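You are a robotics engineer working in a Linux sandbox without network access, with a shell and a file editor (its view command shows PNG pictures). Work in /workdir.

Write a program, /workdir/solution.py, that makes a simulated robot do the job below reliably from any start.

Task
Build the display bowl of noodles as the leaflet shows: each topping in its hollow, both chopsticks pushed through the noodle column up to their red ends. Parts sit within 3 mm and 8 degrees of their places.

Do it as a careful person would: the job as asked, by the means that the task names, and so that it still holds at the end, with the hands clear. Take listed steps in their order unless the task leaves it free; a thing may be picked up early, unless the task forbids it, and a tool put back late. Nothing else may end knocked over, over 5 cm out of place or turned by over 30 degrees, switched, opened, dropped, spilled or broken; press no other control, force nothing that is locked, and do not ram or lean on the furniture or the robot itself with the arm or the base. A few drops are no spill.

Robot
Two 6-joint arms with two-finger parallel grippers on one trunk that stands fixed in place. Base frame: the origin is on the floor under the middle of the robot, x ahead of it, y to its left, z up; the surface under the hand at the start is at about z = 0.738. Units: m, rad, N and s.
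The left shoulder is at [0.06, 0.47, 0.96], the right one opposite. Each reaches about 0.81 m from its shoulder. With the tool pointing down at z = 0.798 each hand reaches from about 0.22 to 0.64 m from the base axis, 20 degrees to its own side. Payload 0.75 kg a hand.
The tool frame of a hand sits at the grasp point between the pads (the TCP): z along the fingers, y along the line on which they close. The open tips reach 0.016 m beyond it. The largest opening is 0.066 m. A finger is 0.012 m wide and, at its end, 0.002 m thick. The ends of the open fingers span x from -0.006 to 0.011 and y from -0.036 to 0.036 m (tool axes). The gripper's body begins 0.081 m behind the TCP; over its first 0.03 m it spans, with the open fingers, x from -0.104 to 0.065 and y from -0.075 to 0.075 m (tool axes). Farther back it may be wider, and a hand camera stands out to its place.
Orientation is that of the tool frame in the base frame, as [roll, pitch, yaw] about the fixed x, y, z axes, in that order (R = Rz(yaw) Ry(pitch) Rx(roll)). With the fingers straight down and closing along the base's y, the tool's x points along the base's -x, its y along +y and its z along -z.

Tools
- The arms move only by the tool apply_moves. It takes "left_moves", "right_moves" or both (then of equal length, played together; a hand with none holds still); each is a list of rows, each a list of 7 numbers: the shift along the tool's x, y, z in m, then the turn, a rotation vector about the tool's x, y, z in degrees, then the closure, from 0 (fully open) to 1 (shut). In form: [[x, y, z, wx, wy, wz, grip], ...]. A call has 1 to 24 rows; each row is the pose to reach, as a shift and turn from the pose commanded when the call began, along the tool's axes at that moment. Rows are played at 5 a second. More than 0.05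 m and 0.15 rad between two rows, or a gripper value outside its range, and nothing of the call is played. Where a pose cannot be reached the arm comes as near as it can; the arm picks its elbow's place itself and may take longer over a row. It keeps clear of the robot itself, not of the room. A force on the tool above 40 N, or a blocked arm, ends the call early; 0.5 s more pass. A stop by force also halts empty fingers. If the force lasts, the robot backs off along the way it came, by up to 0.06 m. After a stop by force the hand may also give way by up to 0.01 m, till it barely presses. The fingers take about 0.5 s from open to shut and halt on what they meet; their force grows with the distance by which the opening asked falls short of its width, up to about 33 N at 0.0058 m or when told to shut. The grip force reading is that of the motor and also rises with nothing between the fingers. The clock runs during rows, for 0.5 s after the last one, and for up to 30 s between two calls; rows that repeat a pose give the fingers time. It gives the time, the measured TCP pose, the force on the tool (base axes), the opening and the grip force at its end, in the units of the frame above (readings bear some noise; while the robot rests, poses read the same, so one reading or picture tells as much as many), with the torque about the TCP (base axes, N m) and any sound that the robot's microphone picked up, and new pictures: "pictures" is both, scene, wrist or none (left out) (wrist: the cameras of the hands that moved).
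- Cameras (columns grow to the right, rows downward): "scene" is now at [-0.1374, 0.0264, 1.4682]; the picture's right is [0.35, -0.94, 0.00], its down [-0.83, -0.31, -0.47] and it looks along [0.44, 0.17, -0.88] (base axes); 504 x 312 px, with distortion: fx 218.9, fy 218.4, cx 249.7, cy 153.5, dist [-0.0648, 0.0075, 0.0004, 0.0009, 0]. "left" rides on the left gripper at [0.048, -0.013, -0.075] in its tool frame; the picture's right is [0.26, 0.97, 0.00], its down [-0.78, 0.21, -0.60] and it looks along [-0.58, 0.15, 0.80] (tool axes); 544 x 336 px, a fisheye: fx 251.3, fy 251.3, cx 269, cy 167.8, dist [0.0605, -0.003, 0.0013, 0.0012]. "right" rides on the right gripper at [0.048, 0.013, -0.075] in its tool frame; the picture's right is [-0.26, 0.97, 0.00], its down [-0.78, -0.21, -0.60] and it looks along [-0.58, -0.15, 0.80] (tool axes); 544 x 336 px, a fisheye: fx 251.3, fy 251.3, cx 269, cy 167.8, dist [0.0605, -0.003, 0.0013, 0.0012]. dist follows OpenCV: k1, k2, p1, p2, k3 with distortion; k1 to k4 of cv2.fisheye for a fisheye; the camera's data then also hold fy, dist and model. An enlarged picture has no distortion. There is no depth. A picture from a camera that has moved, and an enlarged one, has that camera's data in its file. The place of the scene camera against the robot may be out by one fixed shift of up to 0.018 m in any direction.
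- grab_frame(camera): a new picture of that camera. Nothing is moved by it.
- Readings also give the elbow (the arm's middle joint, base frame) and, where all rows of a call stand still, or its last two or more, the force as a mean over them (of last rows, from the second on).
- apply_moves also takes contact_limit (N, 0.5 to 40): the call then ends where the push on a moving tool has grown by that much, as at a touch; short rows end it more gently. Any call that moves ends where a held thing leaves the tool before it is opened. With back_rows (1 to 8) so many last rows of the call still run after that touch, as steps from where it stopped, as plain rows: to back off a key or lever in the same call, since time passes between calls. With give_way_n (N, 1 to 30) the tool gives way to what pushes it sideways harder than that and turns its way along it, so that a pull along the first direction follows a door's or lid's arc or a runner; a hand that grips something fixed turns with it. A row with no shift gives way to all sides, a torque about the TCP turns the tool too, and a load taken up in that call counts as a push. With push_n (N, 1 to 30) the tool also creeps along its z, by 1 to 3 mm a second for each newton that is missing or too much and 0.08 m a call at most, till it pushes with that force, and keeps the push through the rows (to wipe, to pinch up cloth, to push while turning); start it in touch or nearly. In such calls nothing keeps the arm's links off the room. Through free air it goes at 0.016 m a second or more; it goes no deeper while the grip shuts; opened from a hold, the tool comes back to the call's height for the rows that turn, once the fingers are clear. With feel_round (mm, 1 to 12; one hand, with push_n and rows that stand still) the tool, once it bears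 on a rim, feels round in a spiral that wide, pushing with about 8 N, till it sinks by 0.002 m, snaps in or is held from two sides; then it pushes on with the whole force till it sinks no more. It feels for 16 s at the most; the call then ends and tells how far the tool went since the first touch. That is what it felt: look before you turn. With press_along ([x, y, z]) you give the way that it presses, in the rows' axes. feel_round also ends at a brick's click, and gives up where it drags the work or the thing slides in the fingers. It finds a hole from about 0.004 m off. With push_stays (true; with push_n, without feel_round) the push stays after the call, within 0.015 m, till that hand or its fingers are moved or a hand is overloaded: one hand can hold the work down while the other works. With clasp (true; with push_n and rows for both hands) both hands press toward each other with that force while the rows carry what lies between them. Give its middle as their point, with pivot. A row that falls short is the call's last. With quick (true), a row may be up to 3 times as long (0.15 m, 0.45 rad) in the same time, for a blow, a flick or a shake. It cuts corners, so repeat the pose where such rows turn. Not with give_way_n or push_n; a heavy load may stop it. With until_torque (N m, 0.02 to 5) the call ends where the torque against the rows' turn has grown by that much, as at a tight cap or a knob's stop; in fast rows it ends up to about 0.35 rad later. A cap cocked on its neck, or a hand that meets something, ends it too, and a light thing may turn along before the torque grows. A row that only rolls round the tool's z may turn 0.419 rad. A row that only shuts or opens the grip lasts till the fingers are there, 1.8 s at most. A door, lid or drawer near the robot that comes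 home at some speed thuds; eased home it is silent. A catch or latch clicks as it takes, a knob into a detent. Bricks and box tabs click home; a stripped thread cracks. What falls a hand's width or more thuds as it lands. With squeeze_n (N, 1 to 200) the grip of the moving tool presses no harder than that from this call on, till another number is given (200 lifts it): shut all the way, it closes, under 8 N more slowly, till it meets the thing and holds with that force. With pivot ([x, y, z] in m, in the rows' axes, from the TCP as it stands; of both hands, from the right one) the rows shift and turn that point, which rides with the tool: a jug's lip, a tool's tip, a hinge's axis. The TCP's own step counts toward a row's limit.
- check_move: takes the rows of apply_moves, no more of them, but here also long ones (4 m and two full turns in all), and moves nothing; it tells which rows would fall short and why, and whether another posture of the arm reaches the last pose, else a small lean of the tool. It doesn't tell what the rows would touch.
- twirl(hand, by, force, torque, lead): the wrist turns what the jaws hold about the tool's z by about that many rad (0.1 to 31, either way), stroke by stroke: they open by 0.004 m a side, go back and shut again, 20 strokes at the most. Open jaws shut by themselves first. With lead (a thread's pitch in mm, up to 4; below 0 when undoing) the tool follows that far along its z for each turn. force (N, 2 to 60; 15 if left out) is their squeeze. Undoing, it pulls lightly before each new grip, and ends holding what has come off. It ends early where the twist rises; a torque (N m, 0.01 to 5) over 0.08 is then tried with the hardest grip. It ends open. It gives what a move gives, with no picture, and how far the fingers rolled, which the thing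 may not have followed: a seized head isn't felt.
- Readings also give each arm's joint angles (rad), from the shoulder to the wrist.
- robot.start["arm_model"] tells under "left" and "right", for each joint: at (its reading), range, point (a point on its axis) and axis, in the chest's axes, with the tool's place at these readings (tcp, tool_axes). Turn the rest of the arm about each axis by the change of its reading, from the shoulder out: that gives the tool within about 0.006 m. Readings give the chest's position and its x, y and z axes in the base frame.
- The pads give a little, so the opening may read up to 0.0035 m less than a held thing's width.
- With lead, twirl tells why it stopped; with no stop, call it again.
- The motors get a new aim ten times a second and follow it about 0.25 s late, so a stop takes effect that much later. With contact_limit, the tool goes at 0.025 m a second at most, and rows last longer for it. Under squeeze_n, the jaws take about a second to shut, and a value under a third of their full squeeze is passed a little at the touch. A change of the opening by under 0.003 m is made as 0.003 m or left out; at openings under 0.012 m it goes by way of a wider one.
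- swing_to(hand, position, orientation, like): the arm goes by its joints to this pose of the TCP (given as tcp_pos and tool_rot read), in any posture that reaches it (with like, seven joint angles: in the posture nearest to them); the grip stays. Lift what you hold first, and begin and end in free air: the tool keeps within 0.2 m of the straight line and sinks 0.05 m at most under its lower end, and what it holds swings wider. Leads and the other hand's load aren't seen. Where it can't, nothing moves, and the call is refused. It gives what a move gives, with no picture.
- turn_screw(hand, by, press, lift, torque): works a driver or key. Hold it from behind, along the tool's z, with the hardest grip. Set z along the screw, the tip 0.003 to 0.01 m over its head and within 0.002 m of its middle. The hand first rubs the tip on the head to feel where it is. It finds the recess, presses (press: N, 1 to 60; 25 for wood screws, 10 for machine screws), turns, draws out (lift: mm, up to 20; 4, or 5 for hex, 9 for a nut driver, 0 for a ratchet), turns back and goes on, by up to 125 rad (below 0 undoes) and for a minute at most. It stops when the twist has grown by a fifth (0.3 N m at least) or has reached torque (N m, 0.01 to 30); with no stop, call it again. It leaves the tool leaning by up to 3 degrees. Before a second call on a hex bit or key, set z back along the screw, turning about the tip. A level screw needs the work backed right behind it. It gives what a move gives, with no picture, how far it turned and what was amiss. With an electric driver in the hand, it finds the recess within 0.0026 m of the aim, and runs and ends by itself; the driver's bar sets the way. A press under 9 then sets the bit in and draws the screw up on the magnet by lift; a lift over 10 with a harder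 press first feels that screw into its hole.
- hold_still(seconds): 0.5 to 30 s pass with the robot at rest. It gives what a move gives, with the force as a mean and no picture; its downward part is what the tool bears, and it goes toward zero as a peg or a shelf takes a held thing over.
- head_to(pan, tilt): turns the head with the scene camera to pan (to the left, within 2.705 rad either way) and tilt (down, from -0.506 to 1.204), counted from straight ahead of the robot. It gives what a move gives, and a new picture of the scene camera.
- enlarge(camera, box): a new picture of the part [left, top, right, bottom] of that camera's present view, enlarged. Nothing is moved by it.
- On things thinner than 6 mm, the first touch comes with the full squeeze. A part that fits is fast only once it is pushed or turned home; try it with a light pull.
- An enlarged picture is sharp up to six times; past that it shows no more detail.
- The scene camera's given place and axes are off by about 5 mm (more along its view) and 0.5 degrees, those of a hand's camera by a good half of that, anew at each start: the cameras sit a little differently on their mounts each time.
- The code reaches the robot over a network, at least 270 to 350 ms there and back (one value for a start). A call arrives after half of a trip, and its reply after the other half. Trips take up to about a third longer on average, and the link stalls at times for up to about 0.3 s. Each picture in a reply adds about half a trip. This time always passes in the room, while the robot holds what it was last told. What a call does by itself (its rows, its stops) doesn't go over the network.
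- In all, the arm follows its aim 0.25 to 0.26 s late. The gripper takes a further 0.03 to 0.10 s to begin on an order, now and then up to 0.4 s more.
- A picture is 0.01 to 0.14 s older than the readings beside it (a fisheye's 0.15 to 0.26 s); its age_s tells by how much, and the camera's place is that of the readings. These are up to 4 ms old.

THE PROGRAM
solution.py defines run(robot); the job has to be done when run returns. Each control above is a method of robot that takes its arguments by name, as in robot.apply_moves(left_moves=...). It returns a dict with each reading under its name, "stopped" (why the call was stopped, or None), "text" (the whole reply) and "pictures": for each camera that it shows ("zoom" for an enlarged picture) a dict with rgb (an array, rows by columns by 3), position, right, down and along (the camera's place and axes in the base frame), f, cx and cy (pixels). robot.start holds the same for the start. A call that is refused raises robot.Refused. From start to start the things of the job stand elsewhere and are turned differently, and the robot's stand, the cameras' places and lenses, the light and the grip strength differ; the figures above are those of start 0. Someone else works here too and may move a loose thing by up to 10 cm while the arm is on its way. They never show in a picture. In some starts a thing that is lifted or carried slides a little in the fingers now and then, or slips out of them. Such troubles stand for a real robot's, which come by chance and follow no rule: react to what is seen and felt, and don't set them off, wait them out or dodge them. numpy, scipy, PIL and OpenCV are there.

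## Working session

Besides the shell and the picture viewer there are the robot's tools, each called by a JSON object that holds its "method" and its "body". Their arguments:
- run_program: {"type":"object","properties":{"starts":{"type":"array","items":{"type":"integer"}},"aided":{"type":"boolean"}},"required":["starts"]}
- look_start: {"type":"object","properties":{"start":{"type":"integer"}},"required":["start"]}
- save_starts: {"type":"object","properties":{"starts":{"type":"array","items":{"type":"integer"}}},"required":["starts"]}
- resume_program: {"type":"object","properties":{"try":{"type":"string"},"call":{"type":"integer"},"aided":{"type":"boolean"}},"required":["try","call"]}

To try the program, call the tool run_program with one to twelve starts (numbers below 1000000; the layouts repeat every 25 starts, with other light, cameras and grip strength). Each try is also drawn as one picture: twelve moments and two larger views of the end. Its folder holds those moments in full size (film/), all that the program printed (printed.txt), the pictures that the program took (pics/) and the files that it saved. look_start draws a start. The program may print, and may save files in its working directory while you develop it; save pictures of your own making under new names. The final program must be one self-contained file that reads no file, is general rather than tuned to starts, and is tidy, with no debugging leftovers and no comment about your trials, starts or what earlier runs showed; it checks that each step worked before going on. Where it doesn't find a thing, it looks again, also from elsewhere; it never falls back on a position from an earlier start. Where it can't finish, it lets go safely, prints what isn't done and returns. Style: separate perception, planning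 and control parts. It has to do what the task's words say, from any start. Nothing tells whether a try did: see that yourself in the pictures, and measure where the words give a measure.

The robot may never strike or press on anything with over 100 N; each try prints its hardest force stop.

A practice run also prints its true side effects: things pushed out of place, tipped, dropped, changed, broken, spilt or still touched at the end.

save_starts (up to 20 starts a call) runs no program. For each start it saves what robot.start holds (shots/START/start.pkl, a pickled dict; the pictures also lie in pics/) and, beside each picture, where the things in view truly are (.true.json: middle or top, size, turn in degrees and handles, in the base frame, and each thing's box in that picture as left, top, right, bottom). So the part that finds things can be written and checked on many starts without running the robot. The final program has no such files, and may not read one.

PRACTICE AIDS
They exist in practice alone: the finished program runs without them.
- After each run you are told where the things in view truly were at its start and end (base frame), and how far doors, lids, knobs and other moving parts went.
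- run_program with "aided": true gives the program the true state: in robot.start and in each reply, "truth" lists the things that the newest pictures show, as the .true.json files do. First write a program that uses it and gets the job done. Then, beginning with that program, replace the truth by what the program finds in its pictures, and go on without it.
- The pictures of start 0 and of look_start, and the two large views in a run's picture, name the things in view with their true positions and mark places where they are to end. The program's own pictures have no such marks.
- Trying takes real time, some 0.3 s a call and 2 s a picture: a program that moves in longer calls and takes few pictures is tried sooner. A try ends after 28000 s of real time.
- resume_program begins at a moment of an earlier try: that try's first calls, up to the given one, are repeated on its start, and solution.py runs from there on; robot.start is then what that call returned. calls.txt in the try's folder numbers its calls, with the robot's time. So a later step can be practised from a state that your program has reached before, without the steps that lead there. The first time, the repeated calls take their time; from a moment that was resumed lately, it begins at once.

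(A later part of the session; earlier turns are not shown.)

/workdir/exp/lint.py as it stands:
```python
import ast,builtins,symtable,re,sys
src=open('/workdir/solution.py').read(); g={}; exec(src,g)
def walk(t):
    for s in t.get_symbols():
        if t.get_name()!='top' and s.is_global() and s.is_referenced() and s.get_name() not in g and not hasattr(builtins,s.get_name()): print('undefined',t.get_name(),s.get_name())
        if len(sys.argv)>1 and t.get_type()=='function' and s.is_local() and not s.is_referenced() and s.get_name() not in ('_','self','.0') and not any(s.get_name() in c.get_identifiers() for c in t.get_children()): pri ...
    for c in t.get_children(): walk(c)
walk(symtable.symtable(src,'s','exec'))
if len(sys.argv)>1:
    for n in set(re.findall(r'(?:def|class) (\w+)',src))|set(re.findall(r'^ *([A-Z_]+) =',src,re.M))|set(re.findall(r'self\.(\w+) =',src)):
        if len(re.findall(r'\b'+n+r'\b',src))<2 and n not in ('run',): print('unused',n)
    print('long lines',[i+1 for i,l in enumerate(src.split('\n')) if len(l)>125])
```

```bash
cd /workdir; ls exp | tr '\n' ' '; cat build_exp.sh
```

```text
arm7.pkl armfit.py ba.py ba7.pkl bowl10.pkl bowlmap.png carve.py d10.py dev.py devlib.py drop.py e1.py e2.py e3.py e4.py e5.py e6.py fallen.pkl flips.pkl fr.py geo.py geo2.py guesses.pkl holl.pkl kin0.py lag.pkl lag.py lag2.py lag3.py lay.py lg.py lib.py lint.py mock.py mos.pkl rec.py resume.txt rim.pkl s1.py s2.py s3.py s4.py s5.py s6.py s7.py scenes.pkl sfit.py shape.py show.py sub.py suspects.pkl t_b2.py t_b3.py t_body.py t_body2.py t_bowl.py t_c1.py t_c2.py t_c3.py t_c4.py t_c5.py t_c6.py t_c7.py t_d0.py t_d1.py t_d10.py t_d11.py t_d2.py t_d3.py t_d4.py t_d5.py t_d6.py t_d7.py t_d8.py t_d9.py t_f0.py t_f1.py t_f2.py t_h1.py t_h2.py t_h3.py t_k.py t_m1.py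 t_m2.py t_mem.py t_p1.py t_p2.py t_p3.py t_p4.py t_s0.py t_s1.py t_s10.py t_s11.py t_s12.py t_s13.py t_s2.py t_s20.py t_s21.py t_s3.py t_s4.py t_s5.py t_s6.py t_s7.py t_s8.py t_s9.py top.py tr.sh vis0.py x1.py x10.py x11.py x2.py x3.py x4.py x5.py x6.py x7.py x8.py x9.py #!/bin/sh
cd /workdir; python3 - "$1" <<'PY'
import glob,sys
fs=sorted(glob.glob('src/[0-9]*.py'))+(['exp/dev.py','exp/%s.py'%sys.argv[1]] if sys.argv[1] else [])
open('solution.py','w').write('\n\n\n'.join(open(f).read().strip('\n') for f in fs)+'\n')
PY
python3 -c "exec(open('solution.py').read())"
python3 exp/lint.py
```

```bash
cd /workdir && cat src/55_hands.py
```

```text
# ======================================================================================
# Control: both hands, guided by their cameras
# ======================================================================================

STILL_BOWL_ERROR = [0.6 * MM] * 3 + [0.2 * DEG] * 3
BOWL_ERROR = [2 * MM, 2 * MM, 0.6 * MM, 0.2 * DEG, 0.2 * DEG, 1 * DEG]
PART_ERROR = [2 * MM, 2 * MM, 2 * MM, 1.5 * DEG, 1.5 * DEG, 1e3]


class Hands:
    """Takes, puts down and seats parts, and keeps the scene and the arms' models up to date."""

    def __init__(self, robot):
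        self.arms = {side: Arm(robot, side) for side in SIDES}
        self.models = {side: arm.model for side, arm in self.arms.items()}
        self.eyes = {side: HandEye(robot, arm) for side, arm in self.arms.items()}
        self.head = Head(robot)
        self.scene = self.head.first_look()
        self.calibration = Calibration(self.models, self.head.pose[:3, 3])
        self.side = SIDES[0]
        self.held = self.origin = None

    @property
    def arm(self):
        return self.arms[self.side]

    @property
    def eye(self):
        return self.eyes[self.side]

    @property
    def part(self):
        """The pose of the held part."""
        return self.arm.tool @ self.held.pose

    def carrying(self, pose):
        """The tool's pose at which the held part has a pose."""
        return pose @ inverse(self.held.pose)

    def use(self, side):
        """Goes on with a hand, once the other one is out of the way."""
        if side != self.side:
            self.park()
        self.side = side

    def park(self):
        if not self.arm.parked:
            self.travel(park_pose(self.side), 25 * MM)
            self.arm.parked = True

    def travel(self, goal, margin=14 * MM):
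        """Takes the hand over all obstacles to a goal."""
        arm, size = self.arm, round(self.arm.opening / MM)
        points = [hand_points(self.side, size), fingertip_points(size)[::5]]
        if self.held is not None:
            points.append(moved(self.held.pose, self.held.kind.shape.skin))
        relief = table_relief(self.scene, margin)
        arm.follow(travel_path(arm.model, arm.joints, goal, relief, np.vstack(points), margin + 10 * MM))

    def calibrate(self, side):
        """Looks at the bowl from several sides to learn an arm's errors."""
        self.use(side)
        self.calibration.forget(side)
        eye, scene, bowl = self.eye, self.scene, self.scene.bowl
        fingers_found, sightings = False, 0
        for goal in varied_viewpoints(self.arm.model, table_relief(scene, 35 * MM), bowl[:3, 3], 8):
            self.travel(goal, 45 * MM)
            fingers_found = fingers_found or eye.find_fingers()
            view = eye.look(moved(bowl, at_height(ring(NOODLE_RADIUS), 0)))
            fit = eye.find_bowl(view, self.head.noodles, scene, 25 * MM if sightings else 45 * MM)
            if fit is None:
                continue
            self.sight(view, fit.pose, bowl, STILL_BOWL_ERROR)
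            sightings += 1
            if fingers_found and sightings >= 4 and length((fit.pose - bowl)[:3, 3]) < 5 * MM:
                break
        else:
            raise Trouble(f'the {side} camera does not show the bowl and the fingers')
        self.park()
        self.head.find_bowl(scene)
        if apart(bowl, scene.bowl, NOODLE_RADIUS) > 2 * MM:
            raise Trouble('the bowl has moved')

    def sight(self, view, seen, known, error):
        """Lets a sighting improve the arm's model; gives what was seen as the new model has it."""
        sighting = self.eye.sighting(view, seen, known, error)
        self.calibration.add(sighting)
        view.pose = self.arm.model.camera(sighting.joints)
        return view.pose @ sighting.in_camera

    def tour(self, target, count=1):
        """Brings the hand that sees a target best to so many viewpoints, one by one."""
        side, tools = viewpoints_around(self.models, table_relief(self.scene, 25 * MM), target, count)
        for tool in tools:
            self.use(side)
            self.arm.open_to(FULL_OPENING)
            self.travel(tool, 30 * MM)
            yield self.eye

    def inspect(self, target):
        """Looks from near what lies on the table around a target; gives the charts of it."""
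        scene, charts = self.scene, []
        for view in [eye.look(target + at_height(ring(0.13), 0)) for eye in self.tour(target)]:
            with suppress(Trouble):
                charts.append(TableMap(view, scene.table, scene.top, scene.solids(), from_near=True))
                update_scene(scene, charts[-1])
        return charts

    def examine(self, suspect):
        """Looks from three sides whether a part is where it is suspected, and how it lies."""
        scene, reach = self.scene, min(suspect.kind.shape.radius, 45 * MM) + 30 * MM
        scene.loose = [thing for thing in scene.loose if thing is not suspect] + [suspect]
        around = np.vstack([bounds(suspect.kind.shape, suspect.pose, 20 * MM),
                            suspect.middle + at_height(ring(reach), 0)])
        views = [eye.look(around) for eye in self.tour(suspect.middle, 3)]
        fit = find_fallen(views, suspect, scene) if views else Fit(suspect.pose, 0.0)
        if fit.support > 0.55:
            sunk = scene.table - Thing(suspect.kind, fit.pose).corners[:, 2].min()
            suspect.pose = shifted(fit.pose, UP * max(sunk, 0))
        else:
            scene.loose.remove(suspect)
            scene.cleared.append(suspect)

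    def approach(self, transfer):
        """Brings a hand over a part and finds exactly how the part lies."""
        self.use(transfer.side)
        thing = transfer.thing
        self.arm.open_to(transfer.opening)
        self.travel(shifted(transfer.grasp, transfer.way * thing.hover))
        view = self.eye.look(bounds(thing.kind.shape, thing.pose, 14 * MM))
        fit = self.eye.find_lying(view, thing, self.scene, 16 * MM)
        if fit.support < 0.5:
            self.scene.doubtful.append(thing)
            raise Trouble(f'the {thing.kind.name} is not where it was')
        seen = self.sight(view, fit.pose @ thing.level, pose_of(thing.middle), PART_ERROR)
        thing.pose = shifted(seen, UP * (thing.middle[2] - seen[2, 3]) / 2) @ inverse(thing.level)
        if not thing.leans:
            thing.pose = thing.turned(lean_of(thing.pose))

    def pick(self, transfer):
        """Takes hold of the part that the hand is over."""
        arm, scene, thing, grasp = self.arm, self.scene, transfer.thing, transfer.grasp
        above = shifted(grasp, transfer.way * (thing.hover - 12 * MM))
        arm.open_to(transfer.opening)
        if length(turn_vector(grasp @ inverse(arm.tool))) > 15 * DEG:
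            self.travel(above)
        arm.settle(above, PAD, 2 * MM, 15 * MM)
        floor = Relief(scene.solids([thing]), scene.table, grasp[:3, 3], 0.07, 1 * MM, 0)
        lift = np.clip(floor.lift(grasp, fingertip_points(round(transfer.opening / MM))) - 1 * MM, 0, 4 * MM)
        if not arm.lower_to(shifted(grasp, UP * lift), transfer.way):
            raise Trouble(f'the fingers met something at the {thing.kind.name}')
        short = (inverse(grasp) @ arm.tool)[:3, 3] * [1, 0, 1]
        arm.shut()
        if abs(arm.opening - transfer.hold.width + 1 * MM) > min(3 * MM, transfer.hold.width / 2):
            raise Trouble(f'the fingers did not get the {thing.kind.name}')
        scene.loose.remove(thing)
        self.held = Thing(thing.kind, inverse(transfer.hold.tool @ pose_of(short)))
        self.origin = thing.pose @ transfer.bank

    def look_at_held(self, *around):
        """A view of the part in the fingers, and of some points around it."""
        kind = self.held.kind
        near = np.minimum(kind.shape.corners, [kind.grip_at[0] + 50 * MM, np.inf, kind.grip_at[1] + 12 * MM])
        corners = box_corners(near.min(0) - 5 * MM, near.max(0) + 5 * MM)
        return self.eye.look(np.vstack([moved(self.part, corners), *around]))

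    def find_held(self, views):
        """Notes how the part sits in the fingers."""
        part = Thing(self.held.kind, self.part)
        fit = self.eye.find_held(views, part.kind, part.pose, 4 * MM, self.scene.screen(part))
        if fit.support < 0.35:
            raise Trouble(f'the {part.kind.name} does not show in the fingers')
        self.held.pose = inverse(self.arm.tool) @ fit.pose

    def bowl_in(self, view, things):
        """The bowl's pose as a view of the hand's camera, or else a wider one, shows it past some things."""
        fit = self.eye.find_bowl(view, self.head.noodles, self.scene, 3.5 * MM, things, True)
        if fit is None:
            view = self.eye.look(moved(self.scene.bowl, at_height(ring(NOODLE_RADIUS), 0)))
        for reach in (3.5 * MM, 10 * MM, 30 * MM):
            fit = fit or self.eye.find_bowl(view, self.head.noodles, self.scene, reach, things, True)
        if fit is None:
            raise Trouble('the bowl is not where it was')
        return fit.pose

    def surface_around(self, pose):
        return np.r_[pose[:2, 3], self.scene.bowl[2, 3]] + at_height(ring(55 * MM), 0)

    def let_go(self):
        """Opens the fingers and lifts them clear; gives the part as it was left."""
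        arm = self.arm
        arm.relax()
        thing, self.held = Thing(self.held.kind, self.part), None
        arm.open_to(release_opening(arm.opening + 1 * MM))
        arm.line([shifted(arm.tool, way_out(arm.tool) * (thing.hover - 5 * MM))])
        return thing

    def put_down(self, goal):
        self.travel(self.carrying(shifted(goal, UP * 20 * MM)))
        with suppress(Trouble):
            self.find_held([self.look_at_held()])
        self.arm.settle(self.carrying(shifted(goal, UP * 16 * MM)), self.held.pose[:3, 3], 1 * MM, 3 * MM, 3)
        self.arm.line([self.carrying(shifted(goal, UP * z * MM)) for z in (6, -3)], 0.2, free=False)
        thing = self.let_go()
        thing.pose = shifted(goal, (thing.pose - goal)[:3, 3] * [1, 1, 0])
        self.scene.loose.append(thing)

    def free(self):
        """Puts back what the hand still holds, and parks it with its fingers open."""
        arm = self.arm
        arm.relax()
        if self.held and arm.opening > 1.5 * MM:
            with suppress(Trouble):
                self.put_down(self.origin)
        if self.held:
            self.scene.lost[self.held.kind], self.held = self.part[:3, 3], None
        if arm.grip == 1:
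            arm.open_to(release_opening(arm.opening + 4 * MM))
        self.park()

    def look_at_hollow(self, seat):
        """Finds the held part and the bowl under it; gives the pose of the hollow's mouth."""
        scene = self.scene
        view = self.look_at_held(self.surface_around(self.part))
        self.find_held([view])
        bowl = self.bowl_in(view, [Thing(seat.kind, self.part)])
        if apart(bowl, scene.bowl, NOODLE_RADIUS) < 3 * MM:
            bowl = self.sight(view, bowl, scene.bowl, BOWL_ERROR)
        else:
            scene.move_bowl(bowl)
        return replace(scene, bowl=bowl).host_of(seat) @ seat.mouth

    def feel_edge(self, mouth):
        """Sets the held part on its hollow's edge; gives the mouth, moved along the line of sight to that height."""
        arm, edge = self.arm, mouth @ pose_of(np.array([3.5, 3.5, 0]) * MM)
        arm.line([self.carrying(shifted(edge, UP * 7 * MM))], 0.3)
        arm.press([self.carrying(shifted(edge, UP * z * MM)) for z in (4, 1, -1.5, -3.5, -3.5)])
        height, sight = (self.part - mouth)[2, 3], (arm.model.camera(arm.joints) - self.part)[:3, 3]
        arm.line([self.carrying(shifted(edge, UP * 8 * MM))], 0.3)
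        return shifted(mouth, sight / max(sight[2], 0.6 * length(sight)) * np.clip(height, -1 * MM, 4 * MM))

    def enter(self, seat, mouth, attempt):
        """Tries to work the held part into a hollow's mouth; tells whether it sank."""
        arm = self.arm
        outward = unit((mouth[:3, 3] - SHOULDER[self.side]) * [1, 1, 0]) @ mouth[:3, :3]
        first, *others = [self.carrying(mouth @ pose) for pose in entry_poses(seat, outward, attempt)]
        arm.line([first], 0.3)
        arm.settle(first, self.held.pose[:3, 3], 0.8 * MM, 1.5 * MM, 3)
        arm.press(others)
        return (inverse(mouth) @ self.part)[2, 3] < (-2.5 if attempt else -3.8) * MM

    def insert(self, seat, goal):
        """Puts the held part into its hollow, and lets go."""
        arm = self.arm
        turned = inverse(self.scene.host_of(seat) @ seat.home) @ goal
        self.travel(self.carrying(shifted(goal, UP * (seat.depth + 22 * MM))))
        for attempt in range(6):
            mouth = self.look_at_hollow(seat) @ turned
            if attempt:
                mouth = self.feel_edge(mouth)
            if self.enter(seat, mouth, attempt):
                break
            arm.line([shifted(arm.tool, UP * 12 * MM)])
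        else:
            raise Trouble(f'the {seat.kind.name} does not go in')
        if seat.depth > 6 * MM:
            arm.line([self.carrying(mouth @ pose_of(-UP * (seat.depth + 5 * MM)))], 0.1, free=False)
        self.let_go()
        self.confirm(seat, self.scene.host_of(seat) @ seat.home @ turned)

    def look_in_bowl(self, thing):
        """A view of a thing in the bowl, with the camera placed by the noodles that it shows."""
        view = self.eye.look(np.vstack([bounds(thing.kind.shape, thing.pose, 5 * MM), self.surface_around(thing.pose)]))
        view.pose = self.scene.bowl @ inverse(self.bowl_in(view, [])) @ view.pose
        return view

    def confirm(self, seat, home):
        """Looks from two sides whether a part sits in its hollow; notes how it sits or else where it lies."""
        scene, arm = self.scene, self.arm
        thing = Thing(seat.kind, home)
        scene.seated.pop(seat, None)
        scene.loose.append(thing)
        views = [self.look_in_bowl(thing)]
        self.travel(second_viewpoint(arm.model, table_relief(scene, 10 * MM), arm.tool, thing.middle), 8 * MM)
        views.append(self.look_in_bowl(thing))
        fit = find_seated(views, seat, home, scene.screen(thing)).unless(find_askew(views, thing, scene.screen(thing)))
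        thing.pose = fit.pose
        if fit.support < 0.45 or not seat.holds(inverse(home) @ fit.pose):
            raise Trouble(f'the {seat.kind.name} does not sit in its hollow')
        scene.loose.remove(thing)
        scene.seated[seat] = inverse(scene.bowl) @ fit.pose

    def watch_column(self, seat):
        """The head's view of the column and a chopstick, and the column's pose in it."""
        arm, scene = self.arm, self.scene
        sticks = [Thing(CHOPSTICK, self.part)] if self.held else []
        column, hand = scene.host_of(seat), fingers(arm.opening) + hand_body(self.side)
        points = [bounds(COLUMN.shape, column, 8 * MM), bounds(CHOPSTICK.shape, column @ seat.home, 12 * MM)]
        view = self.head.look(np.vstack(points), [(solid, arm.tool) for solid in hand])
        if not self.head.track_bowl(view, scene, scene.bowl, 15 * MM, sticks):
            raise Trouble('the bowl is not where it was')
        scene.seated[SOCKET] = inverse(scene.bowl) @ find_column(view, scene, sticks)
        return view, scene.host_of(seat)

    def look_at_hole(self, seat):
        """Finds the held chopstick and its hole, which the fingers hide from the hand's camera but not from the head.

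        Gives the column's home and its pose, both as the hand has them.
        """
        near = self.look_at_held()
        bowl = self.bowl_in(near, [Thing(CHOPSTICK, self.part)])
        far, column = self.watch_column(seat)
        change = bowl @ inverse(self.scene.bowl)
        far.pose = change @ far.pose
        self.find_held([near, far])
        return bowl @ SOCKET.home, change @ column

    def probe(self, seat, home, attempt):
        """Tries to bring the held chopstick's tip into its hole."""
        arm, tip = self.arm, moved(self.held.pose, seat.lead)
        before, inside, lower = (self.carrying(home @ pose) for pose in probing_poses(seat, attempt))
        for goal, slack in ((before, 1.5 * MM), (inside, 1 * MM)):
            arm.line([goal], 0.2)
            arm.settle(goal, tip, 1.2 * slack, 1.5 * MM, 3)
        arm.line([lower], 0.04, free=False)

    def feed(self, seat):
        """Works the held chopstick into its hole and on through it, with a look after each step."""
        deepest, stalls, attempts = -np.inf, 0, itertools.count()
        while stalls < 9:
            home, column = self.look_at_hole(seat)
            depth = seat.depth_of(inverse(column) @ self.part)
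            if depth > seat.depth - 0.8 * MM:
                return
            deepest, stalls = max(depth, deepest), (stalls + 1) * (depth < deepest + 2 * MM)
            if depth > 1.5 * MM:
                poses = threading_poses(seat, depth, stalls)
                self.arm.line([self.carrying(home @ pose) for pose in poses], 0.12, free=False)
            else:
                self.probe(seat, home, next(attempts))
        raise Trouble('the chopstick does not go in')

    def thread(self, seat):
        """Pushes the held chopstick through the column and lets go, unless the hole would not bear it."""
        column = self.scene.host_of(seat)
        if not is_threaded(seat, column, self.part):
            self.travel(self.carrying(column @ seat.at(-25 * MM)))
            self.arm.line([self.carrying(column @ seat.at(-8 * MM))], 0.3)
        try:
            self.feed(seat)
        except Trouble:
            depth = seat.depth_of(inverse(self.scene.host_of(seat)) @ self.part)
            if depth < 22 * MM:
                upright = self.scene.bowl @ SOCKET.home
                self.arm.line([self.carrying(upright @ seat.at(each)) for each in (depth, -25 * MM)], 0.12, free=False)
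                raise
        self.let_go()
        self.park()
        self.confirm_threaded(seat)

    def confirm_threaded(self, seat):
        """Looks whether a chopstick is in up to its red end; notes how it sits or else where it lies."""
        scene = self.scene
        view, column = self.watch_column(seat)
        scene.seated.pop(seat, None)
        fit = find_threaded(view, scene, column @ seat.home)
        if fit.support < 0.45:
            scene.lost[CHOPSTICK] = fit.pose[:3, 3]
            raise Trouble('the chopstick is not in the column')
        if seat.depth_of(inverse(column) @ fit.pose) < seat.depth - 1.3 * MM:
            scene.loose.append(Thing(CHOPSTICK, fit.pose))
            raise Trouble('the chopstick is not in up to its red end')
        scene.seated[seat] = inverse(scene.bowl) @ fit.pose

    def check_seats(self):
        """Looks whether the parts still sit in their places: with the head, and in doubt with a hand."""
        scene = self.scene
        self.park()
        view = self.head.find_bowl(scene)
        for seat in [seat for seat in SEATS if seat in scene.seated]:
            if seat.kind is CHOPSTICK:
                self.park()
                self.confirm_threaded(seat)
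            elif not shows_seated(view, scene, seat):
                home = scene.host_of(seat) @ seat.home
                for _ in self.tour(moved(home, seat.kind.shape.middle)):
                    self.confirm(seat, home @ seat.turn_of(inverse(home) @ scene.bowl @ scene.seated[seat]))

    def drag(self, stroke):
        """Takes the bowl by its rim and draws it along a stroke."""
        self.use(stroke.side)
        arm, tools = self.arm, stroke.poses @ stroke.tool
        arm.open_to(RIM_OPENING)
        self.travel(shifted(tools[0], UP * 35 * MM))
        if not arm.lower_to(tools[0]):
            raise Trouble('the fingers met something at the rim')
        arm.shut()
        if abs(arm.opening - RIM_WIDTH) > 5 * MM:
            raise Trouble('the fingers did not get the rim')
        self.scene.move_bowl(stroke.poses[-1])
        arm.line(tools[1:], 0.45, free=False)
        arm.relax()
        arm.open_to(RIM_OPENING)
        arm.line([shifted(arm.tool, UP * 35 * MM)])
```

```bash
cd /workdir && cat src/50_arm.py src/44_strokes.py; cat exp/x4.py exp/lib.py exp/t_p2.py exp/top.py
```

```text
# ======================================================================================
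# Control: one arm
# ======================================================================================

def lag(side, joints, ways):
    """How far the joints stay from their aim after moving the given ways, each from -1 to 1."""
    lever = weight_levers(side, joints)[..., 1:2]
    sag = np.array([0, 2, 8, 0, 0, 0]) + lever * [0, 51.5, 0, 0, 0, 0]
    friction = np.array([3, 5, 7, 4, 4, 4]) + lever * [0, 23.5, 0, 0, 0, 0]
    return (sag - ways * friction) / 1000


def park_pose(side):
    return tool_pose([0.25, -0.55 * MIRROR[side], 1.05], 0)


class Arm:
    """Moves an arm along paths of joint angles, ahead of its friction and sag."""
    ROW_SHIFT, ROW_TURN, ROWS = 32 * MM, 0.13, 24

    def __init__(self, robot, side):
        self.robot, self.side = robot, side
        self.model = ArmModel(side, inverse(read_tool(robot.start, side)) @ told_pose(robot.start['pictures'][side]))
        self.grip = 0.0
        self.ways = np.zeros(6)
        self.read(robot.start)
        self.aim = self.wish = self.joints
        pose = park_pose(side)
        try:
            self.read(robot.swing_to(hand=side, position=pose[:3, 3].tolist(),
                                     orientation=Rotation.from_matrix(pose[:3, :3]).as_euler('xyz').tolist()))
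            self.aim, self.wish = backward(side, pose), self.joints
        except robot.Refused:
            self.line([pose], 1.0)
        self.parked = True

    def read(self, reply):
        self.joints = backward(self.side, read_tool(reply, self.side))
        self.opening = reply[self.side + '_gripper_width']

    @property
    def tool(self):
        return self.model.tool(self.joints)

    def rows(self, aims):
        steps = inverse(forward(self.side, self.aim)) @ forward(self.side, aims)
        return np.c_[steps[:, :3, 3], turn_vector(steps) / DEG, np.full(len(aims), self.grip)].tolist()

    def play(self, aims):
        """Plays aims for the joints as rows; gives what cut them short, if anything did."""
        try:
            reply = self.robot.apply_moves(**{self.side + '_moves': self.rows(np.array(aims))}, pictures='none')
        except self.robot.Refused as refusal:
            raise Trouble(str(refusal)) from refusal
        self.read(reply)
        self.aim = aims[-1]
        cut = reply['stopped'] or next((key for key in reply if 'out of reach' in key), None)
        if cut:
            self.aim = self.wish = self.joints
            self.ways = np.zeros(6)
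        return cut

    def follow(self, path, speed=1.0, free=True):
        """Moves along a path; in free air, where the joints come to rest tells where their aim is."""
        self.parked = False
        path = np.vstack([self.joints if free else self.wish, path])
        tools = forward(self.side, path)
        steps = inverse(tools[:-1]) @ tools[1:]
        sizes = np.maximum(length(steps[:, :3, 3]) / self.ROW_SHIFT, length(turn_vector(steps)) / self.ROW_TURN)
        run = np.r_[0, np.cumsum(sizes / speed + 1e-9)]
        ends = np.linspace(0, run[-1], int(run[-1] / (self.ROWS - 5)) + 2)
        for begin, end in zip(ends, ends[1:]):
            count = int(np.ceil(end - begin)) + 2 * (end - begin > 0.5)
            pace = np.minimum(np.minimum(np.arange(count) + 1, count - np.arange(count)), 2.5)
            marks = np.r_[begin, begin + (end - begin) * np.cumsum(pace) / pace.sum()]
            self.trace(np.array([np.interp(marks, run, angles) for angles in path.T]).T)
        if free:
            self.aim = self.aim + 0.8 * (self.joints - self.wish) * (np.abs(self.ways) == 1)

    def trace(self, points):
        """Moves from the first of some joint angles through the others, one to a row."""
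        aims = []
        for before, point in zip(points, points[1:]):
            self.ways = np.clip(self.ways + (point - before) / 0.0008, -1, 1)
            aims.append(point - lag(self.side, point, self.ways))
        self.wish = points[-1]
        aims = self.spaced(aims)
        for first in range(0, len(aims), self.ROWS):
            cut = self.play(aims[first:first + self.ROWS])
            if cut:
                raise Trouble(cut)

    def spaced(self, aims):
        """Aims with more of them put in where two lie too far apart for a row."""
        spaced = [self.aim]
        for aim in aims:
            step = step_between(*forward(self.side, [spaced[-1], aim]))
            count = int(max(length(step[:3]) / 0.048, length(step[3:]) / 0.145)) + 1
            spaced += list(np.linspace(spaced[-1], aim, count + 1)[1:])
        return spaced[1:]

    def line(self, goals, speed=0.5, free=True):
        """Moves the tool in straight lines through goals."""
        goals = [self.tool if free else self.model.tool(self.wish)] + list(goals)
        tools = [blend(a, b, share) for a, b in zip(goals, goals[1:]) for share in np.linspace(0, 1, 9)[1:]]
        self.follow(self.model.joints(np.array(tools)), speed, free)

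    def settle(self, goal, point, across=0.5 * MM, height=1.5 * MM, tries=4):
        """Brings a point that rides with the tool to where the goal has it.

        The wrist makes the last correction across, as its steps are the finest.
        """
        for _ in range(tries):
            miss = moved(goal, point) - moved(self.tool, point)
            if length(miss[:2]) < across and abs(miss[2]) < height:
                return
            joints = self.model.joints(goal)
            if abs(miss[2]) < height and length(miss[:2]) < 3 * MM:
                joints = self.by_wrist(goal, point)
            self.follow([np.where(np.abs(joints - self.joints) > 0.001, joints, self.joints)])

    def lower_to(self, goal, way=UP):
        """Lowers the fingers to a goal, the last bit by itself; tells whether they got there."""
        for height, slack in ((13 * MM, 14 * MM), (0, 6.5 * MM)):
            stage = shifted(goal, way * height)
            self.line([stage], 0.3)
            if length(moved(self.tool, PAD) - moved(stage, PAD)) > slack:
                return False
        self.settle(goal, PAD, 1.2 * MM, 1.5 * MM, 3)
        return True

    def by_wrist(self, goal, point):
        """The joint angles at which the wrist alone has brought a point over its place."""
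        def misses(wrist):
            tool = self.model.tool(np.r_[self.joints[:3], wrist])
            across = (moved(tool, point) - moved(goal, point))[:2]
            return np.r_[across / MM, turn_vector(tool @ inverse(goal)) / (2 * DEG)]

        return np.r_[self.joints[:3], least_squares(misses, self.joints[3:]).x]

    def press(self, goals):
        """Aims the tool at goals, one to a row, while it may touch something."""
        self.trace(np.vstack([self.wish, self.model.joints(np.array(goals))]))

    def relax(self):
        """Takes the aim back to where the joints are."""
        self.wish, self.ways = self.joints, np.zeros(6)
        self.play(self.spaced([self.wish - lag(self.side, self.wish, self.ways)]))

    def open_to(self, opening):
        grip = float(np.clip(1 - opening / FULL_OPENING, 0, 1))
        if abs(grip - self.grip) > 0.03:
            self.grip = grip
            self.play([self.aim] * 2)

    def shut(self):
        self.grip = 1.0
        self.play([self.aim] * 3)
# ======================================================================================
# Planning: drawing the bowl by its rim to where both hands reach into it
# ======================================================================================

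HANDY_SPOT = np.array([0.35, 0.03])
HANDY_YAW = -82 * DEG
RIM_GRIP = np.array([131 * MM, 0.0, 6 * MM])
RIM_WIDTH = 8 * MM
RIM_OPENING = 26 * MM
PIVOT_BEHIND = 26 * MM


@dataclass
class Stroke:
    """The poses that the bowl passes while a hand holds it, and that hand's pose in the bowl's frame."""
    side: str
    tool: np.ndarray
    poses: np.ndarray


def in_bowls_way(scene, goal):
    """The free parts that lie in the bowl's way to a goal, or too near to it there."""
    way = np.linspace(scene.bowl[:2, 3], goal, 8)
    return [thing for thing in scene.loose if thing.kind.stands_free and thing not in scene.strays()
            and min(thing.distance(way).min() - 5 * MM, thing.distance(goal) - 40 * MM) < BOWL_RADIUS]


def bowl_goal(scene):
    """The spot nearest to the handiest one where the bowl stands safely and clear of what cannot be moved."""
    spots = HANDY_SPOT + shift_grid(0.2, 5 * MM, np.eye(2))
    staying = [thing for thing in scene.loose if thing in scene.cramped or not thing.kind.stands_free]
    room = np.min([inside_by(scene.top, spots) - 85 * MM] + [
        thing.distance(spots) - BOWL_RADIUS - (25 + 55 * min(scene.cramped.count(thing), 3)) * MM
        for thing in staying if thing not in scene.strays()], 0)
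    return spots[(length(spots - HANDY_SPOT) - 10 * np.minimum(room, 0)).argmin()]


def bowl_misses(poses, goal):
    """How far poses of the bowl are from a goal; under 1 is near enough."""
    yaws = np.arctan2(poses[..., 1, 0], poses[..., 0, 0])
    return np.hypot(length(poses[..., :2, 3] - goal) / (25 * MM), wrap(yaws - HANDY_YAW) / (22 * DEG))


def stroke_poses(bowl, grips, turns, pulls):
    """The bowl's poses along strokes. Held at its rim, it follows like a cart on two wheels."""
    turned = turns[:, None] * np.linspace(0, 1, 9)
    toward = heading(yaw_of(bowl) + grips[:, None] + turned)
    rolled = np.cumsum(np.pad(toward[:, 1:] + toward[:, :-1], ((0, 0), (1, 0), (0, 0))), 1) / 16
    poses = np.tile(bowl, turned.shape + (1, 1))
    poses[..., :3, :3] = about(2, yaw_of(bowl) + turned)
    return shifted(poses, pulls[:, None, None] * rolled + PIVOT_BEHIND * (toward - toward[:, :1]))


def bowl_room(scene, spots):
    """How far the bowl at spots is from the table's edge and from touching anything."""
    rooms = [inside_by(scene.top, spots) - 60 * MM]
    for thing in set(scene.loose) - set(scene.strays()):
        height = (thing.corners[:, 2].max() - scene.table) / MM
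        rooms.append(thing.distance(spots) - np.interp(height + 10, *BOWL_PROFILE.T[::-1]) * MM)
    return np.min(rooms, 0)


def next_stroke(scene, models, goal):
    """The stroke that brings the bowl nearest to a goal, or None where none brings it nearer."""
    grips, turns, pulls = np.array(list(itertools.product(
        np.arange(0, 360, 12) * DEG, np.arange(-100, 101, 10) * DEG, np.arange(-45, 166, 15) * MM))).T
    poses = stroke_poses(scene.bowl, grips, turns, pulls)
    room = bowl_room(scene, poses[..., :2, 3])
    gains = bowl_misses(scene.bowl, goal) - bowl_misses(poses[:, -1], goal) + np.minimum(pulls, 0) / (60 * MM)
    useful = (gains > 0.5) & (room.min(1) >= np.minimum(room[:, 0], 15 * MM) - 1e-6)
    grips, poses, gains = grips[useful], poses[useful], gains[useful]
    around = np.tile(np.eye(4), (len(grips), 1, 1))
    around[:, :3, :3] = about(2, grips)
    relief, best, most = table_relief(scene, 10 * MM, bowl=False), None, -np.inf
    own = Relief(solids_of(scene.in_bowl()), scene.table, scene.bowl[:3, 3], 0.3, 2 * MM, 4 * MM)
    for side, half_turn, pitch in itertools.product(SIDES, (-0.5 * np.pi, 0.5 * np.pi), (0, -25 * DEG, 25 * DEG)):
        model = models[side]
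        hold = pose_of(RIM_GRIP + UP * 3 * MM * abs(np.sin(pitch)), about(2, half_turn) @ about(1, np.pi + pitch))
        holds = around @ hold @ pose_of(-PAD)
        tools = poses[:, ::2] @ holds[:, None]
        smooth = np.abs(np.diff(model.joints(tools), axis=1)).max((1, 2), initial=0) < 1
        merits = np.where(smooth, gains - 0.5 * posture_costs(model, tools).max(1), -np.inf)
        points = np.vstack([hand_points(side, round(RIM_OPENING / MM)), fingertip_points(round(RIM_OPENING / MM))])
        for index in np.argsort(-merits)[:200]:
            if merits[index] <= most:
                break
            if max(relief.lift(tools[index], points).max(), own.lift(tools[index, 0], points)) < 0:
                best, most = Stroke(side, holds[index], poses[index]), merits[index]
    return best
def experiment(robot):
    final_run(robot)
import sys,pickle,glob; sys.path.insert(0,'/workdir'); sys.path.insert(0,'/workdir/exp')
for f in sorted(glob.glob('/workdir/src/*.py')): exec(compile(open(f).read(),f,'exec'))
from mont import mont
np.set_printoptions(precision=2,suppress=True,linewidth=170)
exec(open('/workdir/exp/t_p1.py').read().split("if __name__")[0]); exec(open('/workdir/exp/top.py').read()); ims=[]
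def plan(sc,s=''):
    out=[]; t0=time.time(); ex=[]
    while bowl_misses(sc.bowl,goal:=bowl_goal(sc))>1:
        c=next((w for th in in_bowls_way(sc,goal) for w in Planner(sc,models).transfers(th,[])[:1]),None)
        if c: c.thing.pose=c.goal; out.append('a'); continue
        sc.bowl_way=[]; st=next_stroke(sc,models,goal)
        if st is None: out.append('STUCK'); break
        out.append(f'{st.side[0]}[{bowl_misses(st.poses[-1],goal):.1f}]'); sc.bowl=st.poses[-1]; ex+=[(st.poses[:,:2,3],(0,150,0)),((st.poses@st.tool)[:,:2,3],(255,0,255))]
    sc.bowl_way=[]; ims.append(topview(sc,s,ex)); out.append(f't{time.time()-t0:.0f} |')
    while sc.open_seats():
        seat=next_seat(sc,models)
        for _ in range(4):
            t=min(Planner(sc,models).ways_to(seat),key=lambda w:w.cost,default=None)
            if t is None: out.append(('LEFT ' if sc.missing(seat.kind)<=0 else 'unseen ')+seat.kind.name+str([(x.pose[:2,3].round(2).tolist(),round(yaw_of(x.pose)/DEG)) for x in sc.loose if x.kind is seat.kind])); break
            if t.cost>2 or seat.kind not in TOPPINGS: out.append(f'{t.thing.kind.name[:4]}{"" if t.seat else "*"}:{pitch(t)},{np.arcsin(t.bank[2,1])/DEG:.0f}/{t.cost:.1f}')
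            if t.seat: sc.loose.remove(t.thing); break
            t.thing.pose=t.goal
        else: out.append('LOOP')
        sc.seated[seat]=inverse(sc.bowl)@sc.host_of(seat)@seat.home
    print(s,goal,' '.join(out),f't{time.time()-t0:.0f}',flush=True)
if __name__=='__main__':
    for s in list(map(int,sys.argv[1:])) or SC: plan(scene_of(s),s)
    mont(ims,'/tmp/a.png',3)
def topview(sc, title='', extra=(), scale=330):
    im=np.full((int(.95*scale),int(1.6*scale),3),255,np.uint8)
    px=lambda p:np.round(np.stack([(0.8-np.asarray(p)[...,1])*scale,(0.95-np.asarray(p)[...,0])*scale],-1)).astype(np.int32)
    if sc.top is not None: cv2.polylines(im,[px(sc.top)],True,(150,150,150),1)
    for h in SIDES:
        for r in (.21,.5,.6): cv2.circle(im,tuple(map(int,px(SHOULDER[h]))),int(r*scale),(220,220,220),1)
    cv2.circle(im,tuple(map(int,px(sc.bowl[:3,3]))),int(BOWL_RADIUS*scale),(0,0,200),1)
    for s in HOLLOWS: cv2.polylines(im,[px(moved(sc.bowl,at_height(s.outline*MM,0)))],True,(0,120,200),1)
    for th in sc.loose+sc.in_bowl():
        for so,p in th.solids: cv2.polylines(im,[cv2.convexHull(px(moved(p,so.corners)))],True,(0,0,0),1)
        if th in sc.loose: cv2.putText(im,th.kind.name.split()[-1 if th.kind in (ONION,COLUMN,RACK,REST) else 0][:4],tuple(map(int,px(th.pose[:3,3])+[5,-4])),0,.33,(200,0,0),1)
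    for pts,col in extra: cv2.polylines(im,[px(pts)],False,col,1)
    cv2.putText(im,str(title),(3,14),0,.5,(255,0,255),1)
    return im
```

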